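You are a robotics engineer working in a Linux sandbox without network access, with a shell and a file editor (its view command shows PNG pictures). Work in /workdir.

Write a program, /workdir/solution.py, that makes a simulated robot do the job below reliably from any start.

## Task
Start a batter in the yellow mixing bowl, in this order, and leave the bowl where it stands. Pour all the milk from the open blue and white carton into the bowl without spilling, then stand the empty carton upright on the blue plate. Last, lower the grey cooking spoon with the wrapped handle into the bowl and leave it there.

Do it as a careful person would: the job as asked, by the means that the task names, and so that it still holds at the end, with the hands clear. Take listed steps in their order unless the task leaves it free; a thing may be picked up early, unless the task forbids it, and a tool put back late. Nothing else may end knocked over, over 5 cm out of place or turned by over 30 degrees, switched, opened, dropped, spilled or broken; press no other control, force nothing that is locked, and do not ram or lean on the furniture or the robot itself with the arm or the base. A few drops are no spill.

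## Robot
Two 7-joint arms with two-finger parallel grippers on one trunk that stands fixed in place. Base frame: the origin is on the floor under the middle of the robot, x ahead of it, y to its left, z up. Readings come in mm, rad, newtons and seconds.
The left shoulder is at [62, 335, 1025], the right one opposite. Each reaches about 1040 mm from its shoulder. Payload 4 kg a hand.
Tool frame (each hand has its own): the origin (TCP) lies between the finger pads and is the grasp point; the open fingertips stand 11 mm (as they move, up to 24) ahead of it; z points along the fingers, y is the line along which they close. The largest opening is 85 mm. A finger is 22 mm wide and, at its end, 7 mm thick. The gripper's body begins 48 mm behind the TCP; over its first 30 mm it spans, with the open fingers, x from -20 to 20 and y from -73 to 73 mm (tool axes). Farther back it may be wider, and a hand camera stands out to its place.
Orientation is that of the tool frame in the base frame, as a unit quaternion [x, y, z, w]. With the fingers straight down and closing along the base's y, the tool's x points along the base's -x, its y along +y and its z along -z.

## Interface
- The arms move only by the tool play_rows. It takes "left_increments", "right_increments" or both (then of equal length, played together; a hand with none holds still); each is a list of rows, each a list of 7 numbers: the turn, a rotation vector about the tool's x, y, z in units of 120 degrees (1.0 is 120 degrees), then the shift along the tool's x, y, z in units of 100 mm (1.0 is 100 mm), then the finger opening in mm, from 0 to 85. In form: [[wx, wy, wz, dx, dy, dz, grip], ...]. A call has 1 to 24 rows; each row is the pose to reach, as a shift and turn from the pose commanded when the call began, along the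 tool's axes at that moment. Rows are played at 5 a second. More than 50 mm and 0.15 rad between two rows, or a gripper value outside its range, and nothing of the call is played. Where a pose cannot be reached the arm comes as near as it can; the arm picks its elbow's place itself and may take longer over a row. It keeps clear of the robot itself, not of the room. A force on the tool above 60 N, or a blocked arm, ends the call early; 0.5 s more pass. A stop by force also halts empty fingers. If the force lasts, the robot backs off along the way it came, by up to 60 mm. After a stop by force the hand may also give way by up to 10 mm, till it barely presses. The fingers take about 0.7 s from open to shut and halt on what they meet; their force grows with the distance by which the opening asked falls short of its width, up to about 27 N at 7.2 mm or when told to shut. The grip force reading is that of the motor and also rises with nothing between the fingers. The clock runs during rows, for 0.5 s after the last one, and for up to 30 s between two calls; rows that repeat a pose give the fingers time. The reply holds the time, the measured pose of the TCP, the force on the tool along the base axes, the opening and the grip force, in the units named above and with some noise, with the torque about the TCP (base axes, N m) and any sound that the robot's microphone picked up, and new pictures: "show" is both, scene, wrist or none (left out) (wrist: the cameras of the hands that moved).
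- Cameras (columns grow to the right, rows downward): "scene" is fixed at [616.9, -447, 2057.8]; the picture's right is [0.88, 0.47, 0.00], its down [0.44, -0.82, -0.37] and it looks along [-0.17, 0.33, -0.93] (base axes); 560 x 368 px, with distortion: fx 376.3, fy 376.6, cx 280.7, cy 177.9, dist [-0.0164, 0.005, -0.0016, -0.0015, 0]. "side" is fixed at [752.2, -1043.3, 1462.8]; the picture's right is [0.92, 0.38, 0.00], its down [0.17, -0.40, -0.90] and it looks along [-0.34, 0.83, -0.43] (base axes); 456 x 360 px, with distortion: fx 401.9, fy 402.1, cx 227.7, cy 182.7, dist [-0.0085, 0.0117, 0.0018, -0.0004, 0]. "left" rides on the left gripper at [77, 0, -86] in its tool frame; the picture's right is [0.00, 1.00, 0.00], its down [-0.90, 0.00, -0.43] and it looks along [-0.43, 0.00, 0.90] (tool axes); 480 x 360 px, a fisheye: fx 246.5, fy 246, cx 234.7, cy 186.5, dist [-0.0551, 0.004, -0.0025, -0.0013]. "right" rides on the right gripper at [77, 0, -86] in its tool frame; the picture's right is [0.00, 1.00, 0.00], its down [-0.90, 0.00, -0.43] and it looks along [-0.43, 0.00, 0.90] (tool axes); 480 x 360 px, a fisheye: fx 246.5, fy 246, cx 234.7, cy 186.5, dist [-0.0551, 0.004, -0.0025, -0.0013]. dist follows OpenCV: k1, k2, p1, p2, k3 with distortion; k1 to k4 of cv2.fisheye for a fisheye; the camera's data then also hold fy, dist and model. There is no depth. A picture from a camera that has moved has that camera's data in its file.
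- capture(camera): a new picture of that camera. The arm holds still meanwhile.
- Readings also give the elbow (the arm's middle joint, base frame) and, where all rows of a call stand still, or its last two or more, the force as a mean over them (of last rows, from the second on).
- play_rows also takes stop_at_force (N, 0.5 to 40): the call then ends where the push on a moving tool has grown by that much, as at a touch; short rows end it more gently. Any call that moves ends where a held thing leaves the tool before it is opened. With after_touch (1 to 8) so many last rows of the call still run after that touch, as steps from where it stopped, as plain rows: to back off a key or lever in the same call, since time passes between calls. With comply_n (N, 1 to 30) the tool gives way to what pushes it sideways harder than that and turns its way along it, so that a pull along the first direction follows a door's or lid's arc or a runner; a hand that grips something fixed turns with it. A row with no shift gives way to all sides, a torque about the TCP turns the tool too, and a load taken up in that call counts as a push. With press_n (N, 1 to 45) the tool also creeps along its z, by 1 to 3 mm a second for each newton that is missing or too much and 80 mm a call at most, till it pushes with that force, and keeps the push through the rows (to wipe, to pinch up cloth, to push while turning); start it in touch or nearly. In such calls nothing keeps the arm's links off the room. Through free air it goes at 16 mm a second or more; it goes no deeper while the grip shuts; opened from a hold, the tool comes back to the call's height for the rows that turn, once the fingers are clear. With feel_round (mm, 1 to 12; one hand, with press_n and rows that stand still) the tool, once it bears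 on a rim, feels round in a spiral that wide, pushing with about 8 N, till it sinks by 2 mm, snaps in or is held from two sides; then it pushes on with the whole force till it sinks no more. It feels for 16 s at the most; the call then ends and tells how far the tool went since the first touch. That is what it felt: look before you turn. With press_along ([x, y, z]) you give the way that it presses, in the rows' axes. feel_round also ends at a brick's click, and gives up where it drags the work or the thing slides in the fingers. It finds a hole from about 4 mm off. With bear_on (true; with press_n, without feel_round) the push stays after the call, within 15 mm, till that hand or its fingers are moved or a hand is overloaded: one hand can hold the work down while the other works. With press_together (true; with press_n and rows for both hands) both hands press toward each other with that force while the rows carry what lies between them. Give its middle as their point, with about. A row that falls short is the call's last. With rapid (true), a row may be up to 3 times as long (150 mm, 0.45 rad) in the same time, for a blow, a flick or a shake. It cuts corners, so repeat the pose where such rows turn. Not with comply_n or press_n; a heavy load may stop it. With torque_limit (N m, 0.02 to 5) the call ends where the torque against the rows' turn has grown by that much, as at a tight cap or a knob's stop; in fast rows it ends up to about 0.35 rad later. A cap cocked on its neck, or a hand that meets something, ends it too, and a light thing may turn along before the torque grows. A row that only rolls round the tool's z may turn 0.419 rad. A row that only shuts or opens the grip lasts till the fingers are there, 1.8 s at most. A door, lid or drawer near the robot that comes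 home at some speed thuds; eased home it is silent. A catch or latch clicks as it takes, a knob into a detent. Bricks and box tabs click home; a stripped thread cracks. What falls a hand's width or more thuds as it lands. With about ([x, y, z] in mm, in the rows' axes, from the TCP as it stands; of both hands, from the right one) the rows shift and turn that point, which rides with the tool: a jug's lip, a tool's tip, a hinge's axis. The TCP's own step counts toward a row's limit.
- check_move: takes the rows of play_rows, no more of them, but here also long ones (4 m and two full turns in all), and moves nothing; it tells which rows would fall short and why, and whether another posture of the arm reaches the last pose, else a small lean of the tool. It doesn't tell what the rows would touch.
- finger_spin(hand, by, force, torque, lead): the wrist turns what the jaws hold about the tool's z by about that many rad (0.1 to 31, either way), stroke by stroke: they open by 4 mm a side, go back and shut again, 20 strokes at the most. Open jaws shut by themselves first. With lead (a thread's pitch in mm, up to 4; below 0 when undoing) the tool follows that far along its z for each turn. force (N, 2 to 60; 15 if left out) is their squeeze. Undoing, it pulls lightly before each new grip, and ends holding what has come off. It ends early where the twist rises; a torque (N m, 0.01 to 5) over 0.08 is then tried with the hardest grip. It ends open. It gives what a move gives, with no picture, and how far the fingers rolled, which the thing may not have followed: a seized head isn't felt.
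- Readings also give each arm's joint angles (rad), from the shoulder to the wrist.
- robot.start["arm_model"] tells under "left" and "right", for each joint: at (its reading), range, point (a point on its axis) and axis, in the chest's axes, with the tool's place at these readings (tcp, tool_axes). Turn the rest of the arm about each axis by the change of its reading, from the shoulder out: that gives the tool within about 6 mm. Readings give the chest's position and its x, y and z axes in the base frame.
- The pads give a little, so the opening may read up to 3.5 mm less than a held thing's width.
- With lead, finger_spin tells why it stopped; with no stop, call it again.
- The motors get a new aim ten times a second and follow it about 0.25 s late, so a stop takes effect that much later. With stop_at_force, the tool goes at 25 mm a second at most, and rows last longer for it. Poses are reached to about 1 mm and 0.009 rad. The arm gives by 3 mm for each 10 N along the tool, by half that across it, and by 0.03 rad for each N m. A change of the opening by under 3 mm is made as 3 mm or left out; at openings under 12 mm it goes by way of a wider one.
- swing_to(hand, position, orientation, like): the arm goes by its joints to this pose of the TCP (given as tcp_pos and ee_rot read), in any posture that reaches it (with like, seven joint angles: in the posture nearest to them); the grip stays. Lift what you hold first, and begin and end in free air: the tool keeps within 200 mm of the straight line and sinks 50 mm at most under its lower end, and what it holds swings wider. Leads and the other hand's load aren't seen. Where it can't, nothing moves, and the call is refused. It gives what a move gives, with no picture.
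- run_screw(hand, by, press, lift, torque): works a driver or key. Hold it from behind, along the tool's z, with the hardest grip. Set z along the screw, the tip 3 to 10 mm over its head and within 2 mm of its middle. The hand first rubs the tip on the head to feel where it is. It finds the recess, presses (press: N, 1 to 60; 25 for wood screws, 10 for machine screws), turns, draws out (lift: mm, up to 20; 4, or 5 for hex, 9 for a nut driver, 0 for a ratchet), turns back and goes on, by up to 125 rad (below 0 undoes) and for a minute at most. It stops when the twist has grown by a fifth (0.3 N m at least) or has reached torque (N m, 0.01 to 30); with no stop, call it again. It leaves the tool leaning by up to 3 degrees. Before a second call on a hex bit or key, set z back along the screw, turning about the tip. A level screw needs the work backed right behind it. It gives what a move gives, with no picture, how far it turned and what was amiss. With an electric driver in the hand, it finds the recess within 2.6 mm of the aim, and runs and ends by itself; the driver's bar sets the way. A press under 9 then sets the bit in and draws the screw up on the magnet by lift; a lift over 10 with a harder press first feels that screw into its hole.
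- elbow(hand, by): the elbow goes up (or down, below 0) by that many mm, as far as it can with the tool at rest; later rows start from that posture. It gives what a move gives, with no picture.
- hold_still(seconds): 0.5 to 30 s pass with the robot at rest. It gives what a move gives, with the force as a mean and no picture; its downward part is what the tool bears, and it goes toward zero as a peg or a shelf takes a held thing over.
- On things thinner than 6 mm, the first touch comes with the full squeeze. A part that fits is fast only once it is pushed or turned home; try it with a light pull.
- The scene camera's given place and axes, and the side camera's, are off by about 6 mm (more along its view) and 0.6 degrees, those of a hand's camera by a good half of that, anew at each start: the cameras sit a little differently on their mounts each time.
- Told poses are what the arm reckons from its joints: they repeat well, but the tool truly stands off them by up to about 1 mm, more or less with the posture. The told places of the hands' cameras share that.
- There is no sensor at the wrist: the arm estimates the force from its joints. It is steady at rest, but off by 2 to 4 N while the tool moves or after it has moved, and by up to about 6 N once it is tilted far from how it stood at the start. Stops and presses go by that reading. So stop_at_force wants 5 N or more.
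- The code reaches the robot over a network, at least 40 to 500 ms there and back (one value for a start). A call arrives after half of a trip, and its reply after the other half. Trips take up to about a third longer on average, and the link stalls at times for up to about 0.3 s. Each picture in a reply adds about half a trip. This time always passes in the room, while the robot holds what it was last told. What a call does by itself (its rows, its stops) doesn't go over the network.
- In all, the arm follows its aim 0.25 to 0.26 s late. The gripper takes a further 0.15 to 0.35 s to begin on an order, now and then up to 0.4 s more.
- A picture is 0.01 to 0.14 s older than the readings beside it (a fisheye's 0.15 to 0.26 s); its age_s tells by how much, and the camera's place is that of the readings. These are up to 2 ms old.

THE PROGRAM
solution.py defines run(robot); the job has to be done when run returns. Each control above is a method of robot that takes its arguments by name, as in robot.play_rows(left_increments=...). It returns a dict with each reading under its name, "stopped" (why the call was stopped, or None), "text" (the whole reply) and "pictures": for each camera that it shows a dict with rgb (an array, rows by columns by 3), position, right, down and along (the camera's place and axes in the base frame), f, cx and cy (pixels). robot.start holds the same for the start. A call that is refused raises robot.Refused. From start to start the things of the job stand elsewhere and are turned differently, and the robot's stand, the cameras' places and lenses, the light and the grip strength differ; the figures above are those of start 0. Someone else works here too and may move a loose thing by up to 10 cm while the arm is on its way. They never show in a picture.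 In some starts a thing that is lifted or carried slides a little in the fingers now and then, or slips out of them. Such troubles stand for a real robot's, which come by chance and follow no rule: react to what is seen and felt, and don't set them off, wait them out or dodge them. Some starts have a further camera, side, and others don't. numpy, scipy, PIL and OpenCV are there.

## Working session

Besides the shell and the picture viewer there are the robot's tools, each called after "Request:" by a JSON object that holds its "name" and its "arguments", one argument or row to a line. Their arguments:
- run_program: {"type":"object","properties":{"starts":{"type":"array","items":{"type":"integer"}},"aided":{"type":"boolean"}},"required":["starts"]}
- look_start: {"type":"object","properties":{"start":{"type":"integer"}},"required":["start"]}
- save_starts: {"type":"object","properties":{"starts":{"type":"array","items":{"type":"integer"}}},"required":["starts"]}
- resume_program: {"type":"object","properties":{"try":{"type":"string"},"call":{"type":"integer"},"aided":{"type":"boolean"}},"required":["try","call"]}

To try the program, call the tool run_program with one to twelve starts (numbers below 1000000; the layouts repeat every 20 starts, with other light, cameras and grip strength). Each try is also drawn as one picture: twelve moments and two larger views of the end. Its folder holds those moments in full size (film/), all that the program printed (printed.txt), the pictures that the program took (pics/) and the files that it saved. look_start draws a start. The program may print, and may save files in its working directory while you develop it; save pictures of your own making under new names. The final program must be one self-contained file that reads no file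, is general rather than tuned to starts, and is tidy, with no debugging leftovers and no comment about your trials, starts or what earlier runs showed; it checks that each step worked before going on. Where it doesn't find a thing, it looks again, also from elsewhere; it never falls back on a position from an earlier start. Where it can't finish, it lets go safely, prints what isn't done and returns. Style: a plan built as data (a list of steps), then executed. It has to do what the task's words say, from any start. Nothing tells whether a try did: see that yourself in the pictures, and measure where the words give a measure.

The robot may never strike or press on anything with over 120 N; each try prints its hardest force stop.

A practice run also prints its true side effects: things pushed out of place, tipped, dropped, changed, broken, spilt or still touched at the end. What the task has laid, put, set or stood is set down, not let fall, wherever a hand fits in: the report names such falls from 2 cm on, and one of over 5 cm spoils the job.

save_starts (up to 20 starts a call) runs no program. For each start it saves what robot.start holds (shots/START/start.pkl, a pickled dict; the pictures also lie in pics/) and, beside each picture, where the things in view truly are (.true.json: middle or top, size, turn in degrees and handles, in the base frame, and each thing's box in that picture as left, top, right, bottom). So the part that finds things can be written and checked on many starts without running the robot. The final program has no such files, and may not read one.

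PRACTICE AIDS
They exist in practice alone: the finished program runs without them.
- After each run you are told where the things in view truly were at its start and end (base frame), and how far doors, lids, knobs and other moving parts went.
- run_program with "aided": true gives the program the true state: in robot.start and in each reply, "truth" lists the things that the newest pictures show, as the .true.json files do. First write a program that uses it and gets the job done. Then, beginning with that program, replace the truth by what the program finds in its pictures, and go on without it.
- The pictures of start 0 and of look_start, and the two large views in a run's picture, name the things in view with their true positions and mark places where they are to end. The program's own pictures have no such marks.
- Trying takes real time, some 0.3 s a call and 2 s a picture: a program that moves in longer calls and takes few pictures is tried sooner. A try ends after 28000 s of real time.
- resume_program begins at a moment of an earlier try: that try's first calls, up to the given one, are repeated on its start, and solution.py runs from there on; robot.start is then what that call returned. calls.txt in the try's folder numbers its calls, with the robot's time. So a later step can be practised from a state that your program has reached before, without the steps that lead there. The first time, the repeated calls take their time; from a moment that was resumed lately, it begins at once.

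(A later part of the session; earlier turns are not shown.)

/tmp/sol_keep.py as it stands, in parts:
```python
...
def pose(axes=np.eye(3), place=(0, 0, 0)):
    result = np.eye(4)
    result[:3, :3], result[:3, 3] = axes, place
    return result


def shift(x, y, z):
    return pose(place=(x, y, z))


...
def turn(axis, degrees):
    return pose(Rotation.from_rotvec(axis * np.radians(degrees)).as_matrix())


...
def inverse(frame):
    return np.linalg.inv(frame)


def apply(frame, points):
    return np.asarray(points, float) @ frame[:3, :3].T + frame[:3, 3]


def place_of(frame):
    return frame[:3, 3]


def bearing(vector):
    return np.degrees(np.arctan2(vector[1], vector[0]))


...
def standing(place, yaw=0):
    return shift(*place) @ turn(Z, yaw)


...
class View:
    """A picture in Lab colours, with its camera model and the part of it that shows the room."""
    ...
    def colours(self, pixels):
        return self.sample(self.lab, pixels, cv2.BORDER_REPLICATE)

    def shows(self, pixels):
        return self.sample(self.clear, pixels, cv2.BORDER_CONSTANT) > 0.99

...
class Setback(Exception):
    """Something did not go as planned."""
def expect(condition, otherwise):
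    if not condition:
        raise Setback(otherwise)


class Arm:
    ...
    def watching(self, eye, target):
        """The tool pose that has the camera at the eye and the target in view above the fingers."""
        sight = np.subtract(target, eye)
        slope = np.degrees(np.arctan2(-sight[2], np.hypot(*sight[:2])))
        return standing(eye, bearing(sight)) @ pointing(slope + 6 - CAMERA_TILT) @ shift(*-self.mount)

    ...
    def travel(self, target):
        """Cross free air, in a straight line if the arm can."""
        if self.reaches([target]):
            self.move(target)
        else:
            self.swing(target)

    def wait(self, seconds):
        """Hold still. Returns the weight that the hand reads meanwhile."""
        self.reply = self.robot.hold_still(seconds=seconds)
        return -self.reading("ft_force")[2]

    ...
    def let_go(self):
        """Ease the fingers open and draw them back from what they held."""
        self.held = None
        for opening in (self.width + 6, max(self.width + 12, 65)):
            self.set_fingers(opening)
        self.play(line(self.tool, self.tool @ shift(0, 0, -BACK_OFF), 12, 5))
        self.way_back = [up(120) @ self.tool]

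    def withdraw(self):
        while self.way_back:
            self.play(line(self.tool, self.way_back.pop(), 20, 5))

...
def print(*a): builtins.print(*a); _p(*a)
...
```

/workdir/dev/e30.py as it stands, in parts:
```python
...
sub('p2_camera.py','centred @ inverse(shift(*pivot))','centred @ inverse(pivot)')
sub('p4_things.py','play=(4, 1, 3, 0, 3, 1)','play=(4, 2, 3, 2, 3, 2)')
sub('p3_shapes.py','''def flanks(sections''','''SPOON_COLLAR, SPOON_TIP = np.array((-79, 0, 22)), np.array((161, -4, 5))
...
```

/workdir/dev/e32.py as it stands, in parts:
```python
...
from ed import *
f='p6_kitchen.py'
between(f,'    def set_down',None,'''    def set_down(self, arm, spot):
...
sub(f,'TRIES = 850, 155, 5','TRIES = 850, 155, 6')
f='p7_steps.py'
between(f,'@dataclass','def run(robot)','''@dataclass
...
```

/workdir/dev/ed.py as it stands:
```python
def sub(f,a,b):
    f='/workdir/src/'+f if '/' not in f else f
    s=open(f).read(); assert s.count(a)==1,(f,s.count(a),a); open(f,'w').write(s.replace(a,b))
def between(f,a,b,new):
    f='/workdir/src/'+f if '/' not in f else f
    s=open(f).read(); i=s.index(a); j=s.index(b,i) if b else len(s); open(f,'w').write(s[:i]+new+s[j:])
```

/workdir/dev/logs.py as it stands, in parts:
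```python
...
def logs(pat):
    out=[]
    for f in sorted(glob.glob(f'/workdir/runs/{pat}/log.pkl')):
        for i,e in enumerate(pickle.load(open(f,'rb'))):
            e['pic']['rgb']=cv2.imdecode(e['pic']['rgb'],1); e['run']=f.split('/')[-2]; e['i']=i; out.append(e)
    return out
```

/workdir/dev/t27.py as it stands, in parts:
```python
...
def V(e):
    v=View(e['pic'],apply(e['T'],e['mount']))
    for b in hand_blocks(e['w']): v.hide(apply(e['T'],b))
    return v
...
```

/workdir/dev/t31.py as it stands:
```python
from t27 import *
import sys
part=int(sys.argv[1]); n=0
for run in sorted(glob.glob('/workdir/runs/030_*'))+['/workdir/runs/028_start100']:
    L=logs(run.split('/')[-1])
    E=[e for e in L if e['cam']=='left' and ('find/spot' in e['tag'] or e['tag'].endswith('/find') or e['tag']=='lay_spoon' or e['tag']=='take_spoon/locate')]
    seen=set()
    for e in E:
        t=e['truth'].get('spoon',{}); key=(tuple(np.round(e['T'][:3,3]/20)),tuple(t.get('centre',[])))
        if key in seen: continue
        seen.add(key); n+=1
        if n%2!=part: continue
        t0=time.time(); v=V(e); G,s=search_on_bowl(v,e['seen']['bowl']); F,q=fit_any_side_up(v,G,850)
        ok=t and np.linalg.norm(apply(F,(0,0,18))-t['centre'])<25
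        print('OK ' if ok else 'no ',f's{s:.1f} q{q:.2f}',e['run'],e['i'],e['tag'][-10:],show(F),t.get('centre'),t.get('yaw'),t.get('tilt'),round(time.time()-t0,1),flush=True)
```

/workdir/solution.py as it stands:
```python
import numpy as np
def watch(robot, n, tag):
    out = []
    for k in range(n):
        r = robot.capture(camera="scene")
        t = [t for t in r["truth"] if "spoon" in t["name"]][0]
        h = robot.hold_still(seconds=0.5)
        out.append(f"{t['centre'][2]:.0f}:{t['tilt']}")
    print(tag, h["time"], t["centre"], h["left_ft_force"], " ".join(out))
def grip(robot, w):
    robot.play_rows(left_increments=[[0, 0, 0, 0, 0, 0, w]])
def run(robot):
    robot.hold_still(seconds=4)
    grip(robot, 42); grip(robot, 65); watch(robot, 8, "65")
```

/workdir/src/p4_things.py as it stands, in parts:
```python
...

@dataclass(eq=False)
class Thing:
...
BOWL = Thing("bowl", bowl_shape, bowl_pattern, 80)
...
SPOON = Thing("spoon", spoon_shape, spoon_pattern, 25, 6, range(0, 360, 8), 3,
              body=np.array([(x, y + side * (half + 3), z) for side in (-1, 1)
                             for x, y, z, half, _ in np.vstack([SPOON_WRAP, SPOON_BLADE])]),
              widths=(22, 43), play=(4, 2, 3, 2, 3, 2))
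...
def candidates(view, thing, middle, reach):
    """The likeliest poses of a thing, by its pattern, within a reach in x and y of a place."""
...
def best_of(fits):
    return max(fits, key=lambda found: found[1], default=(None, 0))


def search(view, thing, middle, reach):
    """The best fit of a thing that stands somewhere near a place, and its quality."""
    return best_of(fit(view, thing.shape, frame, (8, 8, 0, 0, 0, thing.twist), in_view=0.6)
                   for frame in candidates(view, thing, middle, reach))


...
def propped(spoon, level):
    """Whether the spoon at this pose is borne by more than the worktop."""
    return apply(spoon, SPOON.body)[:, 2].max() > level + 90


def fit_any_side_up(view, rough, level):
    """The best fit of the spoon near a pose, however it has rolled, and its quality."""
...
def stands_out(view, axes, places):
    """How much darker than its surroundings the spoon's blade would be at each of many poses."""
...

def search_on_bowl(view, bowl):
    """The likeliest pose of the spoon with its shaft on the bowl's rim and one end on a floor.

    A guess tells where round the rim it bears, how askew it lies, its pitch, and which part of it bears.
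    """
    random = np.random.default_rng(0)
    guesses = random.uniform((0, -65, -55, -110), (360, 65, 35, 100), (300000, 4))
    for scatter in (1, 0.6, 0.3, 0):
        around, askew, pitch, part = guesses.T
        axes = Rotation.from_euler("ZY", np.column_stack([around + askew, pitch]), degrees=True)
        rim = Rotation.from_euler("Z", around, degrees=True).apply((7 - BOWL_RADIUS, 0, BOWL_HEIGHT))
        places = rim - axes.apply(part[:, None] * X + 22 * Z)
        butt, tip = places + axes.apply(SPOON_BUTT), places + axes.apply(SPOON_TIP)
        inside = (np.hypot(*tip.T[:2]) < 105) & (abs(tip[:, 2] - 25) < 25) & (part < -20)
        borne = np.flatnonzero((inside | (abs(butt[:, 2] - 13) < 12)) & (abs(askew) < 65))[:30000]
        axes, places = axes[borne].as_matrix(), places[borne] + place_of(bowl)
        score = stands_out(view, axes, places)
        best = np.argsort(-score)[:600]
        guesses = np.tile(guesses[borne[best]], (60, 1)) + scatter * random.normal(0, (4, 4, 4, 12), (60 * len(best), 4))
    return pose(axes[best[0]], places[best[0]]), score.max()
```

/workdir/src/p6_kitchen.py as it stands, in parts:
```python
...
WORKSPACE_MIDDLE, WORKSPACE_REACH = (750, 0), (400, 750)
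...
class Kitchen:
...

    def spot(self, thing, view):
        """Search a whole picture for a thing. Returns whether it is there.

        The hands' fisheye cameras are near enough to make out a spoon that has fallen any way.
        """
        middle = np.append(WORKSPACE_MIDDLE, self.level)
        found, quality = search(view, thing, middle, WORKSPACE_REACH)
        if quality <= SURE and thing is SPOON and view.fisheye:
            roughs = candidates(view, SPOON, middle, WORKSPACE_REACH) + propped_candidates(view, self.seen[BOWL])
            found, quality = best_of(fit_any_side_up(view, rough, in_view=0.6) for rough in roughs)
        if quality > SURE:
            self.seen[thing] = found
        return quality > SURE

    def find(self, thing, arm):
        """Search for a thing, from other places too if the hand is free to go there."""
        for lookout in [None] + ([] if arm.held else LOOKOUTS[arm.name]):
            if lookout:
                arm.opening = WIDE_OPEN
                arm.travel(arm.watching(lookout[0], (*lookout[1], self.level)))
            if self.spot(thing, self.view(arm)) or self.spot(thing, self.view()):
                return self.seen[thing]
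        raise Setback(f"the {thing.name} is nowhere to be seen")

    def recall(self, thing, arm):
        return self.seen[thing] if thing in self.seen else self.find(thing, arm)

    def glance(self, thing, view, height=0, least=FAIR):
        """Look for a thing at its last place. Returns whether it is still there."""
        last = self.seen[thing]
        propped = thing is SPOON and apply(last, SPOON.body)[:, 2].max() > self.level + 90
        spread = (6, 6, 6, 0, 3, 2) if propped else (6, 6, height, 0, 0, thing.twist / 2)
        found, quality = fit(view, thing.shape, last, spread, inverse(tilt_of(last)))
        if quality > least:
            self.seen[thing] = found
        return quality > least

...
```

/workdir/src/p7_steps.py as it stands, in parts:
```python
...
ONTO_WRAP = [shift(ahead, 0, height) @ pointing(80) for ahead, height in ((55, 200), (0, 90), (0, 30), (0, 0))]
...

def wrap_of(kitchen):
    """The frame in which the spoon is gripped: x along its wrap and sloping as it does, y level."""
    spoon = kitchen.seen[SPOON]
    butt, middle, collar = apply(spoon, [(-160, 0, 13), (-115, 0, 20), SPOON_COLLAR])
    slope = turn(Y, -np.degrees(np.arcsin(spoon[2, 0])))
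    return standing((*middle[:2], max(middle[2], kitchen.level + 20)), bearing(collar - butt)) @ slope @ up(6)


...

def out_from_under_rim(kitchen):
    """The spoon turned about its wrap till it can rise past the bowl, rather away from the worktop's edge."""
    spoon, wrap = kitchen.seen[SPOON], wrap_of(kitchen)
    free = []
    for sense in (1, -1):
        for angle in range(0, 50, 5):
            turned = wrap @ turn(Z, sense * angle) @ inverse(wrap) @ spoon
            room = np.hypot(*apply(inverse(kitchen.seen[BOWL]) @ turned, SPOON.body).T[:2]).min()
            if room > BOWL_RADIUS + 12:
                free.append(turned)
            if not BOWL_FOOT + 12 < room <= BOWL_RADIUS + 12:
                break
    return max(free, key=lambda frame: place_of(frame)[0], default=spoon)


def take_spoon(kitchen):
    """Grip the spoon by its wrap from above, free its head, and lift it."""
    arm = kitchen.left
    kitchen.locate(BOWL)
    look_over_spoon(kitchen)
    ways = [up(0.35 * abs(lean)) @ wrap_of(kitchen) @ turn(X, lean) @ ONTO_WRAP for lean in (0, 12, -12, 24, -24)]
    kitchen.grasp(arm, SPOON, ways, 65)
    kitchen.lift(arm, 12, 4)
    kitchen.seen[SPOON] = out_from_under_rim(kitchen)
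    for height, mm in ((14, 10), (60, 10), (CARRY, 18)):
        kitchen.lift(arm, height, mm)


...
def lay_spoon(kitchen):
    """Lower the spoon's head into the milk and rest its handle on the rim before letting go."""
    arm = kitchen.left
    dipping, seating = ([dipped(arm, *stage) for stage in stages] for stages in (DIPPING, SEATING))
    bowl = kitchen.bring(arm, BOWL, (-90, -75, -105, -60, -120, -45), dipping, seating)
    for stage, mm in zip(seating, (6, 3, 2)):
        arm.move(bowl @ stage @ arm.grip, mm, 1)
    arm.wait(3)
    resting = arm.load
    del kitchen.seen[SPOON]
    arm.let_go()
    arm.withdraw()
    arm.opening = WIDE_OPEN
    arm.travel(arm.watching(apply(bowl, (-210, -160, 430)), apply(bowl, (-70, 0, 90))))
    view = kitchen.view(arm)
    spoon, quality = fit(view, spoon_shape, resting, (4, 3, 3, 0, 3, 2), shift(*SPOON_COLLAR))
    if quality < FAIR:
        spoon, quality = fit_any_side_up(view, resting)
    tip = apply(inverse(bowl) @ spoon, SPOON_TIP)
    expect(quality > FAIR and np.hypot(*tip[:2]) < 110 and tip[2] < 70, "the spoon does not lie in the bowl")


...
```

View /workdir/pics/z.png

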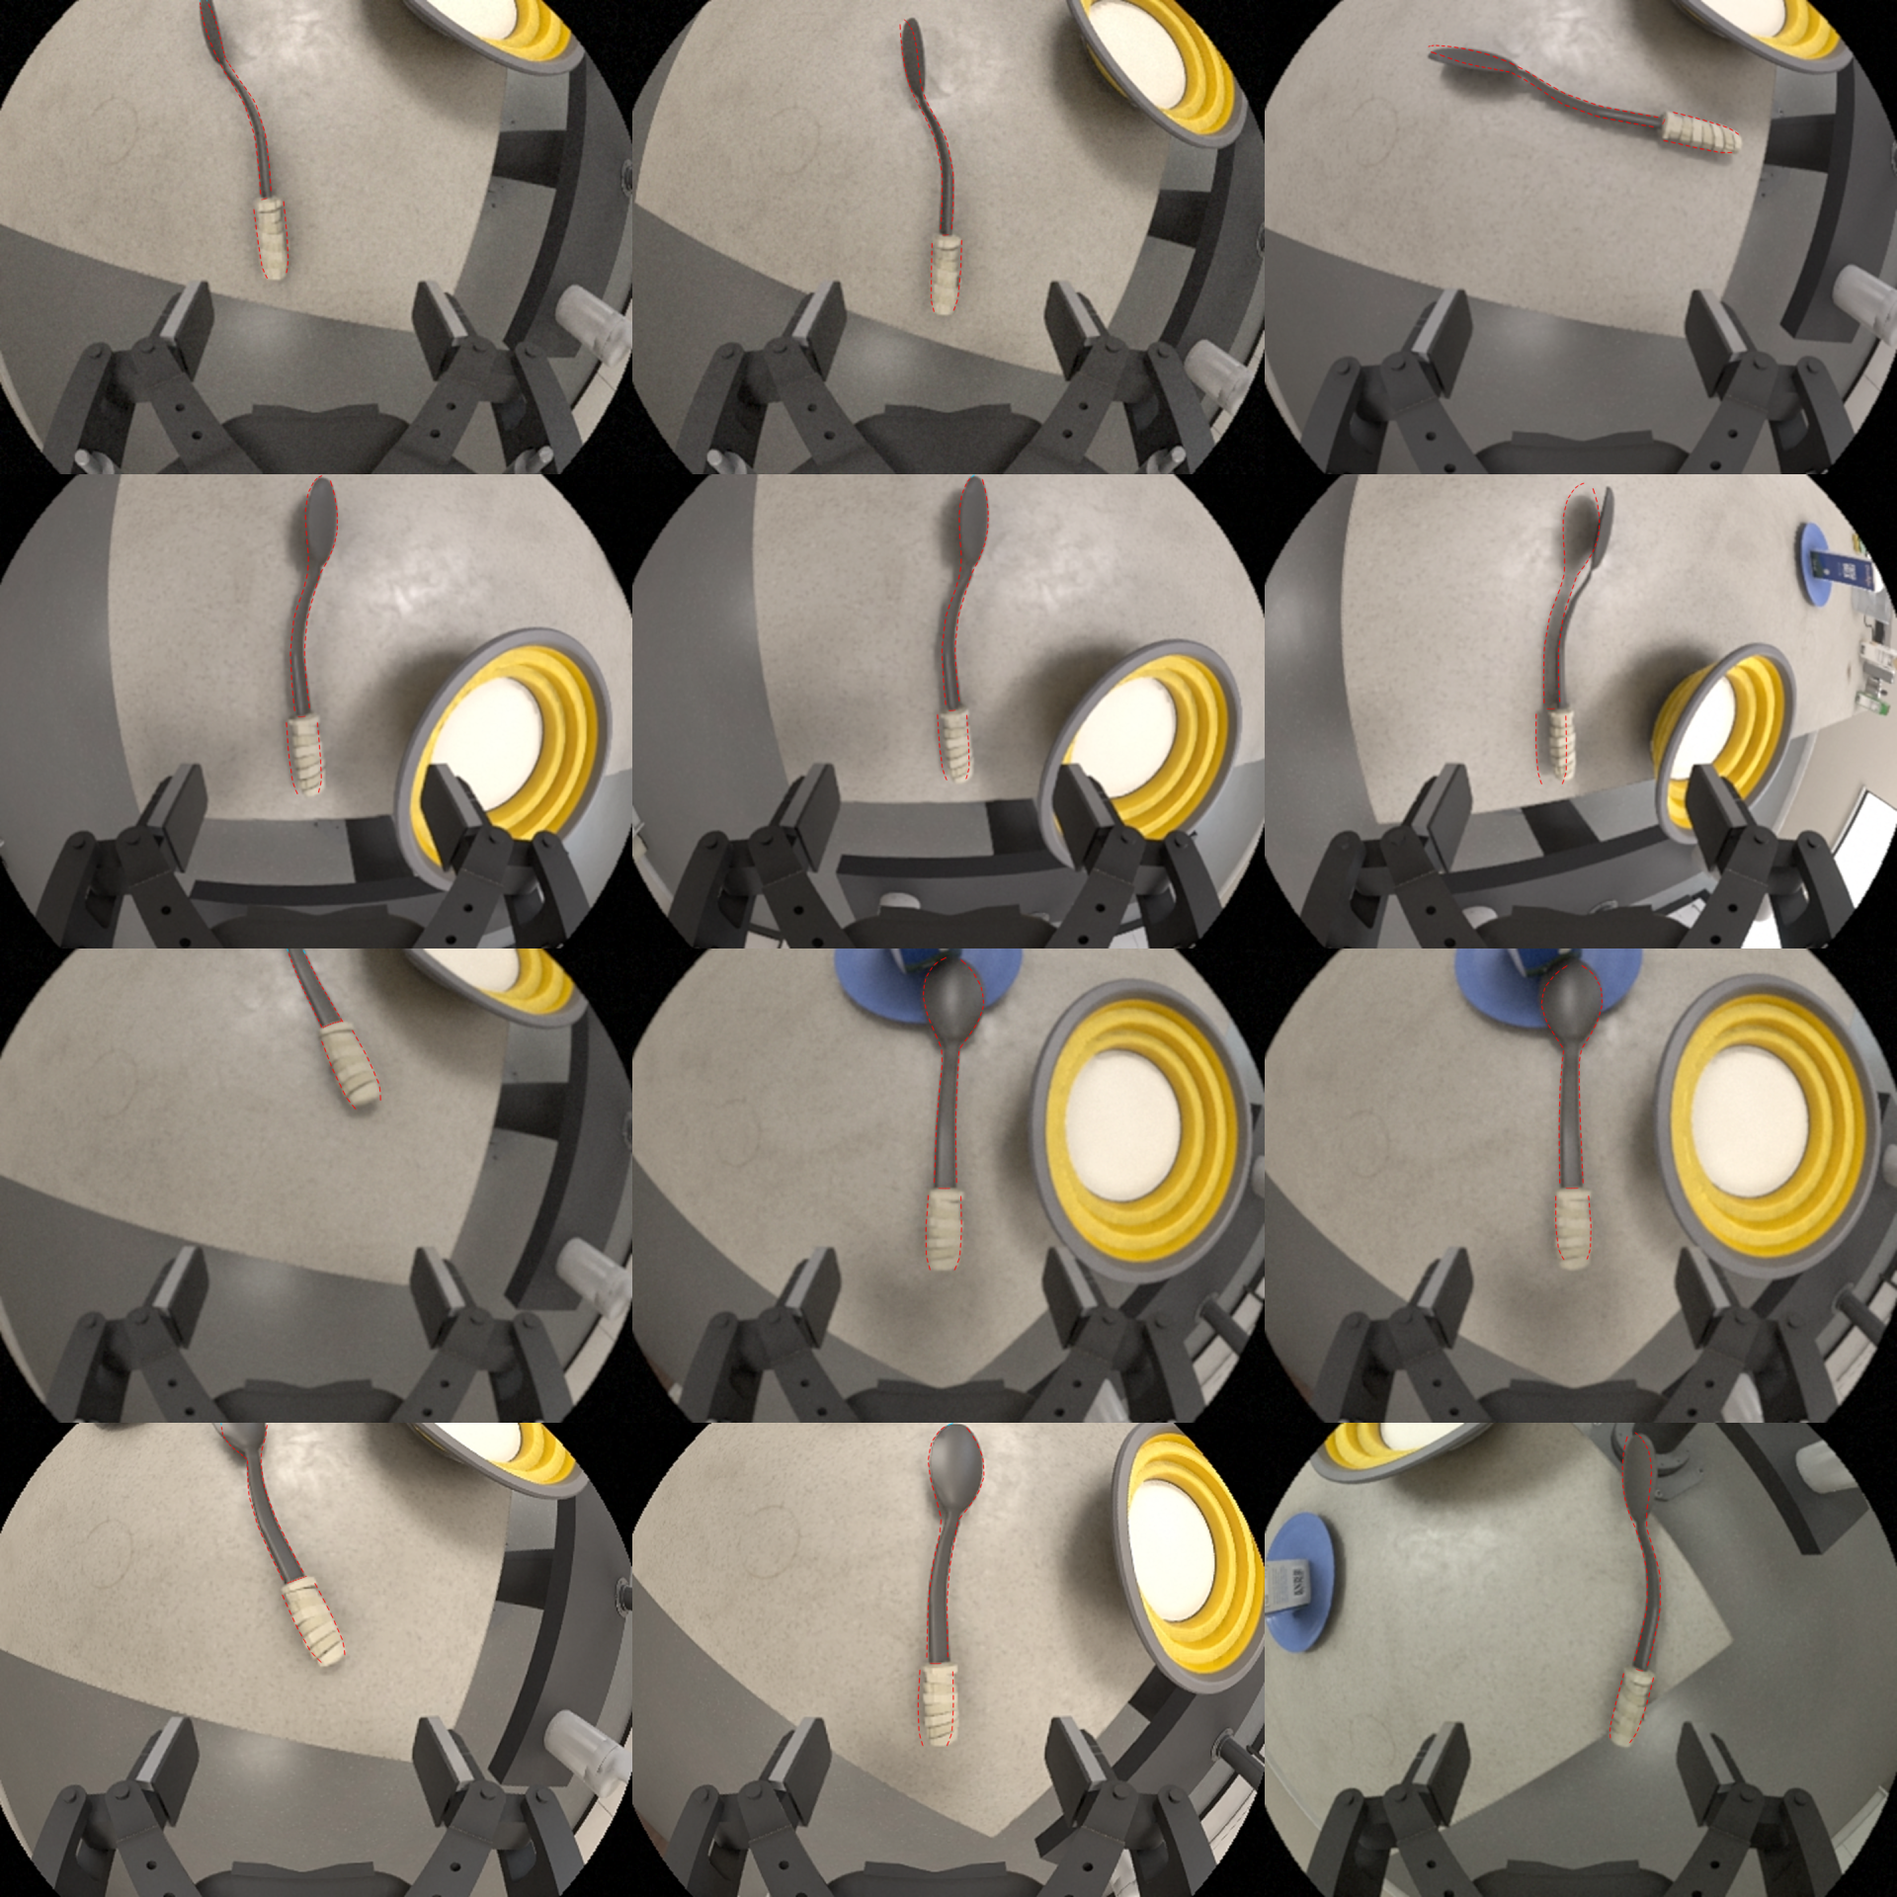

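```bash
cd /workdir/dev; python - <<'E'
from ed import *
between('p4_things.py','def search_on_bowl',None,'''def guess_on_bowl(view, bowl):
    """The likeliest pose of the spoon with its shaft on the bowl's rim and one of its ends on a floor.

    A guess tells where round the rim it bears, how askew it lies, its pitch, and which part of it bears.
    """
    random = np.random.default_rng(0)
    guesses = random.uniform((0, -65, -55, -110), (360, 65, 35, 100), (300000, 4))
    for scatter in (1, 0.6, 0.3, 0):
        around, askew, pitch, part = guesses.T
        axes = Rotation.from_euler("ZY", np.column_stack([around + askew, pitch]), degrees=True)
        rim = Rotation.from_rotvec(around[:, None] * Z, degrees=True).apply((7 - BOWL_RADIUS, 0, BOWL_HEIGHT))
        places = rim - axes.apply(part[:, None] * X + 22 * Z)
        butt, tip = places + axes.apply(SPOON_BUTT), places + axes.apply(SPOON_TIP)
        inside = (np.hypot(*tip.T[:2]) < 105) & (abs(tip[:, 2] - 25) < 25) & (part < -20)
        borne = np.flatnonzero((inside | (abs(butt[:, 2] - 13) < 12)) & (abs(askew) < 65))[:30000]
        axes, places = axes[borne].as_matrix(), places[borne] + place_of(bowl)
        best = np.argsort(-stands_out(view, axes, places))[:600]
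        guesses = random.normal(np.tile(guesses[borne[best]], (60, 1)), scatter * np.array((4, 4, 4, 12)))
    return pose(axes[best[0]], places[best[0]])


def search_fallen(view, bowl):
    """The best fit of the spoon however it has fallen, below the camera or against the bowl, and its quality."""
    level = bowl[2, 3]
    roughs = candidates(view, SPOON, np.append(view.eye[:2], level), (300, 300))[:3] + [guess_on_bowl(view, bowl)]
    return best_of(fit_any_side_up(view, rough, level) for rough in roughs)
''')
between('p6_kitchen.py','    def spot(self','    def find(','''    def spot(self, thing, view):
        """Search a whole picture for a thing. Returns whether it is there."""
        found, quality = search(view, thing, np.append(WORKSPACE_MIDDLE, self.level), WORKSPACE_REACH)
        if quality <= SURE and thing is SPOON and view.fisheye:
            found, quality = search_fallen(view, self.seen[BOWL])
        if quality > SURE:
            self.seen[thing] = found
        return quality > SURE

''')
sub('p6_kitchen.py','''        propped = thing is SPOON and apply(last, SPOON.body)[:, 2].max() > self.level + 90
        spread = (6, 6, 6, 0, 3, 2) if propped else (6, 6, height, 0, 0, thing.twist / 2)
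''','''        aloft = thing is SPOON and propped(last, self.level)
        spread = (6, 6, 6, 0, 3, 2) if aloft else (6, 6, height, 0, 0, thing.twist / 2)
''')
between('p7_steps.py','def wrap_of','def out_from','''def wrap_of(spoon, level):
    """The frame in which the spoon is gripped: x along its wrap and sloping as the spoon does, y level."""
    butt, middle, collar = apply(spoon, [SPOON_BUTT, (-115, 0, 20), SPOON_COLLAR])
    slope = turn(Y, -np.degrees(np.arcsin(spoon[2, 0])))
    return standing((*middle[:2], max(middle[2], level + 20)), bearing(collar - butt)) @ slope @ up(6)


def look_over_spoon(kitchen):
    """See from close above how the spoon lies, searching anew if it has left its last place."""
    arm = kitchen.left
    for _ in range(2):
        kitchen.recall(SPOON, arm)
        rough = kitchen.seen.pop(SPOON)
        arm.opening = WIDE_OPEN
        arm.travel(wrap_of(rough, kitchen.level) @ ONTO_WRAP[0])
        spoon, quality = fit_any_side_up(kitchen.view(arm), rough, kitchen.level)
        if quality > FAIR:
            kitchen.seen[SPOON] = spoon
            return
    raise Setback("the spoon cannot be made out from close by")


''')
sub('p7_steps.py','''    spoon, wrap = kitchen.seen[SPOON], wrap_of(kitchen)
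''','''    spoon = kitchen.seen[SPOON]
    pivot = shift(*place_of(wrap_of(spoon, kitchen.level)))
''')
sub('p7_steps.py','turned = wrap @ turn(Z, sense * angle) @ inverse(wrap) @ spoon','turned = pivot @ turn(Z, sense * angle) @ inverse(pivot) @ spoon')
sub('p7_steps.py','''    ways = [up(0.35 * abs(lean)) @ wrap_of(kitchen) @ turn(X, lean) @ ONTO_WRAP for lean in (0, 12, -12, 24, -24)]
''','''    wrap = wrap_of(kitchen.seen[SPOON], kitchen.level)
    ways = [up(0.35 * abs(lean)) @ wrap @ turn(X, lean) @ ONTO_WRAP for lean in (0, 12, -12, 24, -24)]
''')
between('p7_steps.py','    arm.wait(3)\n','@dataclass','''    arm.wait(7)
    kitchen.seen[SPOON] = arm.load
    arm.let_go()
    arm.withdraw()
    arm.opening = WIDE_OPEN
    arm.travel(arm.watching(apply(bowl, (-210, -160, 430)), apply(bowl, (-70, 0, 90))))
    check_spoon(kitchen)


def check_spoon(kitchen):
    """See that the spoon has its head low in the bowl, and that it does not rock on the rim."""
    arm = kitchen.left
    view = kitchen.view(arm)
    spoon, quality = fit(view, spoon_shape, kitchen.seen[SPOON], (4, 3, 3, 0, 3, 2), shift(*SPOON_COLLAR))
    if quality < FAIR:
        spoon, quality = fit_any_side_up(view, kitchen.seen[SPOON], kitchen.level)
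    tip = apply(inverse(kitchen.seen[BOWL]) @ spoon, SPOON_TIP)
    expect(quality > FAIR and np.hypot(*tip[:2]) < 110 and tip[2] < 70, "the spoon does not lie in the bowl")
    pixels = view.pixels(apply(spoon, np.vstack([SPOON.body, SPOON_BLADE[:, :3]])))
    for pause in (0.5, 0.8, 1.1):
        arm.wait(pause)
        change = kitchen.view(arm).colours(pixels) - view.colours(pixels)
        expect(abs(change[:, 0] - np.median(change[:, 0])).mean() < 5, "the spoon does not lie still")


''')
E
cat > t33.py <<'E'
from t27 import *
def load(f):
    d=json.load(open(f[:-4]+'.json')); d['rgb']=cv2.imread(f)[...,::-1]; return View(d)
fs=sorted(f for f in glob.glob('/workdir/runs/031_start108/pics/*left.png'))[-40:]
e=logs('030_start108')[56]; F=e['fits'][0][1]; v0=V(e)
px=v0.pixels(apply(F,np.vstack([SPOON.body,SPOON_BLADE[:,:3]])))
C=[load(f).colours(px)[:,0] for f in fs]
print([round(float(abs(a-b-np.median(a-b)).mean()),1) for a,b in zip(C,C[1:])])
for run in sorted(glob.glob('/workdir/runs/030_*')):
    L=logs(run.split('/')[-1])
    for a,b in zip(L,L[1:]):
        if a['cam']==b['cam']=='left' and np.allclose(a['T'],b['T'],atol=.5) and 'locate' in b['tag'] and 'lay' in a['tag']:
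            F=a['held'][0][1]; va,vb=V(a),V(b); px=va.pixels(apply(F,np.vstack([SPOON.body,SPOON_BLADE[:,:3]]))); px=px[va.shows(px)]
            d=va.colours(px)[:,0]-vb.colours(px)[:,0]; print(a['run'][-3:],round(float(np.median(d)),1),round(float(abs(d-np.median(d)).mean()),1),end=' | ')
E
python t33.py
sed -i 's/G,s=search_on_bowl(v,e\[.seen.\]\[.bowl.\]); F,q=fit_any_side_up(v,G,850)/s=0; F,q=search_fallen(v,e["seen"]["bowl"])/; s/e\[.tag.\]==.take_spoon\/locate.)/e["tag"] in ("take_spoon\/locate","take_spoon\/look_over_spoon"))/' t31.py; (python t31.py 0 > /tmp/a.txt &) ; python t31.py 1 > /tmp/b.txt; sleep 12; cat /tmp/a.txt /tmp/b.txt | sort -k1,1 -k3 | awk '($1=="OK" && substr($3,2)<0.8) || ($1=="no")' | cut -c1-150
```

```text
[8.8, 10.2, 7.4, 15.1, 13.0, 17.4, 8.1, 17.4, 15.7, 16.5, 19.0, 5.5, 19.3, 18.0, 7.8, 3.8, 8.5, 17.0, 17.0, 7.4, 15.8, 20.1, 11.5, 13.8, 16.0, 14.8, 19.2, 13.8, 18.2, 15.9, 9.4, 6.0, 6.0, 8.2, 8.4, 11.1, 14.6, 12.7, 2.5]
101 -3.0 1.2 | 101 1.8 0.8 | 104 -0.6 0.5 | 104 3.2 1.4 | 108 0.8 0.5 | 108 5.2 0.7 | 109 3.3 1.3 | 109 2.3 1.0 | 112 0.5 0.5 | 112 -3.5 0.6 | 113 2.8 1.0 | 113 3.3 1.1 | 114 -1.2 0.5 | 114 -3.4 0.9 | 115 2.0 0.6 | 115 0.7 0.7 | 116 -5.7 1.6 | 116 -2.2 0.7 | 116 4.2 0.9 | 116 1.5 0.7 | OK  s0.0 q0.53 030_start108 26 oon/locate [590.2 296.2 868.7] [-113.     4.2 -165. ] [588.0, 308.0, 868.0] -112.0 8 4.7
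OK  s0.0 q0.56 030_start111 39 over_spoon [664.2 191.  875. ] [ -2.4  -3.6 -75.2] [662.0, 191.0, 872.0] -3.0 114 6.5
OK  s0.0 q0.60 030_start111 48 over_spoon [664.7 191.6 870.3] [  -4.3   -1.1 -120. ] [662.0, 191.0, 872.0] -3.0 114 5.0
OK  s0.0 q0.63 028_start100 50 ecall/find [479.4 127.8 940.7] [ -74.4  -25.7 -173. ] [473.0, 132.0, 949.0] -72.0 34 3.7
OK  s0.0 q0.66 030_start111 43 over_spoon [664.  191.3 870.3] [  -3.9   -1.1 -120. ] [662.0, 191.0, 872.0] -3.0 114 5.8
OK  s0.0 q0.70 030_start113 38 oon/locate [695.1  50.8 867. ] [-57.1   0.5   0. ] [698.0, 49.0, 869.0] -56.0 172 5.7
OK  s0.0 q0.70 030_start113 46 over_spoon [705.3  44.6 868.7] [ -55.     4.2 -165. ] [702.0, 48.0, 869.0] -55.0 172 5.3
OK  s0.0 q0.74 030_start113 45 oon/locate [699.3  49.3 867. ] [-56.6   0.5  -0. ] [702.0, 48.0, 869.0] -55.0 172 6.7
OK  s0.0 q0.76 030_start105 40 oon/locate [513.6 154.2 944. ] [-119.2  -27.7   15.5] [513.0, 154.0, 941.0] -120.0 30 5.3
OK  s0.0 q0.77 030_start109 42 over_spoon [570.2  92.1 946.3] [-70.9 -31.1   4.2] [569.0, 91.0, 945.0] -71.0 31 5.4
OK  s0.0 q0.77 030_start113 27 over_spoon [588.6 206.9 867. ] [-111.9    0.5    0. ] [588.0, 208.0, 868.0] -112.0 8 5.9
OK  s0.0 q0.77 030_start116 57 over_spoon [480.1  -5.9 950.5] [ -93.3   13.6 -127.1] [478.0, -7.0, 956.0] -93.0 124 5.2
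OK  s0.0 q0.78 030_start105 38 oon/locate [513.6 153.6 943.6] [-119.   -26.8   15.9] [513.0, 154.0, 941.0] -120.0 30 5.2
OK  s0.0 q0.78 030_start109 38 oon/locate [567.3  94.  947.7] [ -70.4  -31.3 -157.4] [569.0, 91.0, 945.0] -71.0 31 6.0
OK  s0.0 q0.78 030_start112 56 lay_spoon [596.9  96.7 922.7] [-91.   23.2  -6.6] [587.0, 101.0, 935.0] -90.0 27 5.9
OK  s0.0 q0.78 030_start116 39 over_spoon [661.9 138.3 870.7] [-56.8  -1.  -30. ] [659.0, 140.0, 869.0] -56.0 143 5.4
OK  s0.0 q0.79 030_start109 56 lay_spoon [545.4   0.2 920.7] [-91.5  23.2 -10. ] [539.0, 4.0, 935.0] -91.0 28 5.3
OK  s0.0 q0.79 030_start115 42 over_spoon [588.3 100.4 945.9] [-99.3 -30.1  12.3] [588.0, 99.0, 943.0] -100.0 30 5.6
no  s0.0 q0.33 030_start105 39 over_spoon [481.2 147.8 926.8] [-97.5 -21.8 -72.9] [513.0, 154.0, 941.0] -120.0 30 5.5
no  s0.0 q0.39 030_start104 39 over_spoon [642.8  73.2 874.2] [-89.9  -2.3 105.2] [633.0, 84.0, 946.0] -94.0 32 5.1
no  s0.0 q0.39 030_start108 39 over_spoon [847.  142.1 867.2] [-173.2    4.1  149.9] [592.0, 195.0, 943.0] -101.0 31 6.1
no  s0.0 q0.39 030_start114 52 over_spoon [489.7 -16.9 874.1] [ 59.6  -2.3 105.2] [550.0, 83.0, 949.0] -101.0 34 6.2
no  s0.0 q0.41 030_start112 39 over_spoon [600.3 161.7 946.7] [-116.8   29.9   21.4] [604.0, 215.0, 941.0] -95.0 30 5.8
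no  s0.0 q0.42 028_start100 42 over_spoon [317.1 104.8 867.4] [ 98.   -0.1 -15. ] [473.0, 132.0, 949.0] -72.0 34 5.0
no  s0.0 q0.43 030_start110 40 over_spoon [388.9 162.7 924.8] [-77.7 -11.8 -40. ] [236.0, 404.0, 18.0] -86.0 8 5.0
no  s0.0 q0.45 030_start115 26 oon/locate [634.5  18.4 872.1] [144.   -0.9  30. ] [588.0, 208.0, 868.0] -112.0 8 4.4
no  s0.0 q0.45 030_start115 39 over_spoon [392.4 103.4 934.1] [-84.9  -7.9 128.9] [588.0, 99.0, 943.0] -100.0 30 5.2
no  s0.0 q0.47 030_start109 39 over_spoon [550.7  78.9 871.9] [-81.6  -0.9  30. ] [569.0, 91.0, 945.0] -71.0 31 5.7
no  s0.0 q0.48 030_start104 26 oon/locate [644.1  88.1 874.9] [128.   -3.1 -60.1] [638.0, 208.0, 868.0] -112.0 8 5.4
no  s0.0 q0.49 030_start110 46 ecall/find [ 458.5  -80.9 1015.6] [ 76.3 -70.  101.8] [236.0, 404.0, 18.0] -86.0 8 4.8
no  s0.0 q0.51 030_start111 26 oon/locate [485.   91.7 877.6] [24.6 -2.9 75.2] [588.0, 258.0, 868.0] -112.0 8 4.8
no  s0.0 q0.51 030_start113 26 oon/locate [ 706.5 -137.4  869.1] [75.8 -0.1 15. ] [588.0, 208.0, 868.0] -112.0 8 5.2
no  s0.0 q0.52 030_start105 43 ecall/find [486.  102.9 960. ] [-93.4  25.7 163.9] [513.0, 154.0, 941.0] -120.0 30 5.0
no  s0.0 q0.52 030_start116 26 oon/locate [ 410.2 -135.1  988.5] [ 75.9 -54.2 105.4] [538.0, 208.0, 868.0] -112.0 8 4.4
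no  s0.0 q0.54 030_start101 39 over_spoon [798.   56.8 868.6] [ -64.4    1.6 -134.9] [729.0, 185.0, 873.0] -64.0 109 5.1
no  s0.0 q0.54 030_start110 27 oon/locate [736.1 -50.2 866.9] [-111.8    4.1  149.9] [588.0, 258.0, 868.0] -112.0 8 4.4
no  s0.0 q0.55 030_start105 47 ecall/find [500.8 -97.9 986.7] [ 48.9 -58.2  58.4] [513.0, 154.0, 941.0] -120.0 30 5.3
no  s0.0 q0.55 030_start112 26 oon/locate [700.5  91.5 876.9] [132.5  -2.9  90.2] [638.0, 308.0, 868.0] -112.0 8 5.0
no  s0.0 q0.55 030_start114 39 oon/locate [655.1 -15.1 876.5] [131.2  -2.9  90.2] [588.0, 208.0, 868.0] -112.0 8 5.8
no  s0.0 q0.57 030_start101 26 oon/locate [ 446.8 -110.6 1002.1] [ 75.6 -50.3 122.1] [588.0, 208.0, 868.0] -112.0 8 4.9
no  s0.0 q0.57 030_start110 44 ecall/find [ 480.9 -194.6  909.3] [ 20.7 -28.8 113.3] [236.0, 404.0, 18.0] -86.0 8 4.9
no  s0.0 q0.57 030_start110 48 ecall/find [ 492.7  -87.  1003.5] [ 46.2 -59.2  55.8] [236.0, 404.0, 18.0] -86.0 8 4.5
no  s0.0 q0.57 030_start111 38 oon/locate [242.5   2.6 867.8] [-90.2  -0.1 -15. ] [662.0, 191.0, 872.0] -3.0 114 5.1
no  s0.0 q0.58 030_start109 26 oon/locate [653.6 -13.6 876.4] [129.5  -2.9  90.2] [588.0, 208.0, 868.0] -112.0 8 4.9
no  s0.0 q0.58 030_start111 40 oon/locate [242.8   0.4 867.8] [-90.2  -0.1 -15. ] [662.0, 191.0, 872.0] -3.0 114 5.1
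no  s0.0 q0.59 030_start105 26 oon/locate [649.2  39.3 876.6] [131.9  -2.9  90.2] [588.0, 258.0, 868.0] -112.0 8 5.0
no  s0.0 q0.60 030_start110 39 oon/locate [242.2  20.7 867.9] [-90.2  -0.1 -15. ] [236.0, 404.0, 18.0] -86.0 8 4.2
no  s0.0 q0.60 030_start110 56 oon/locate [241.9  19.1 866.9] [-93.7   4.1 149.9] [236.0, 404.0, 18.0] -86.0 8 5.2
no  s0.0 q0.61 028_start100 26 oon/locate [603.2  37.9 876.1] [130.7  -2.9  90.2] [538.0, 258.0, 868.0] -112.0 8 5.1
no  s0.0 q0.61 030_start101 38 oon/locate [241.   -7.6 867.9] [-90.3  -0.1 -15. ] [729.0, 185.0, 873.0] -64.0 109 5.2
no  s0.0 q0.86 030_start115 56 lay_spoon [526.  -10.1 903.9] [-63.4  16.2  -7. ] [505.0, -6.0, 936.0] -60.0 24 5.6
```

```bash
cd /workdir; ls; ls dev src runs | head -150; cat dev/mk.sh; wc -l src/*
```

```text
dev
final.py
pics
runs
shots
solution.py
src
src_v17
src_v28
start0
summ.py
trace.txt
dev:
bob.py
cam0.py
drain.py
drop.py
e1.py
e2.py
e3.py
e30.py
e31.py
e32.py
e4.py
e5.py
e6.py
e7.py
e8.py
ed.py
ehelp.py
inject.py
kin1.py
kin2.py
kin3.py
lib0.py
logs.py
mk.sh
mk8.sh
mont.py
old_p6_job.py
pr.sh
resume.py
resume2.py
t1.py
t10.py
t11.py
t12.py
t13.py
t14.py
t15.py
t16.py
t17.py
t18.py
t19.py
t2.py
t20.py
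t21.py
t22.py
t23.py
t24.py
t25.py
t26.py
t27.py
t28.py
t29.py
t3.py
t30.py
t31.py
t32.py
t33.py
t4.py
t5.py
t6.py
t7.py
t8.py
t9.py
trace.py
vis.py

runs:
002_start5
003_start5
004_start3
005_start3
006_start0
006_start1
006_start2
006_start4
006_start7
007_start5
008_start0
008_start1
008_start2
008_start3
008_start4
008_start5
009_start0
009_start1
009_start3
009_start4
010_start3
011_start3
012_start3
013_start3
014_start0
015_start1
015_start10
015_start11
015_start12
015_start2
015_start3
015_start4
015_start5
015_start6
015_start7
015_start8
015_start9
016_start11
016_start13
016_start14
016_start15
016_start16
016_start17
016_start18
016_start19
016_start2
016_start24
016_start3
016_start8
017_start19
017_start20
017_start21
017_start22
017_start23
017_start24
017_start25
017_start26
017_start27
017_start33
017_start36
017_start8
018_start23
019_start23
020_start23
021_start13
021_start16
021_start23
021_start24
021_start28
021_start29
021_start30
021_start31
021_start32
021_start34
021_start35
021_start37
022_start16
023_start0
023_start1
023_start10
023_start13
023_start2
cd /workdir; cat src/p[1-7]*.py > final.py
if [ "$1" = clean ]; then cp final.py solution.py; else cat final.py dev/trace.py > solution.py; fi
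python -c "import solution" && wc -l final.py
  105 src/p1_geometry.py
  143 src/p2_camera.py
  138 src/p3_shapes.py
  164 src/p4_things.py
  140 src/p5_arm.py
  177 src/p6_kitchen.py
  265 src/p7_steps.py
 1132 total
```

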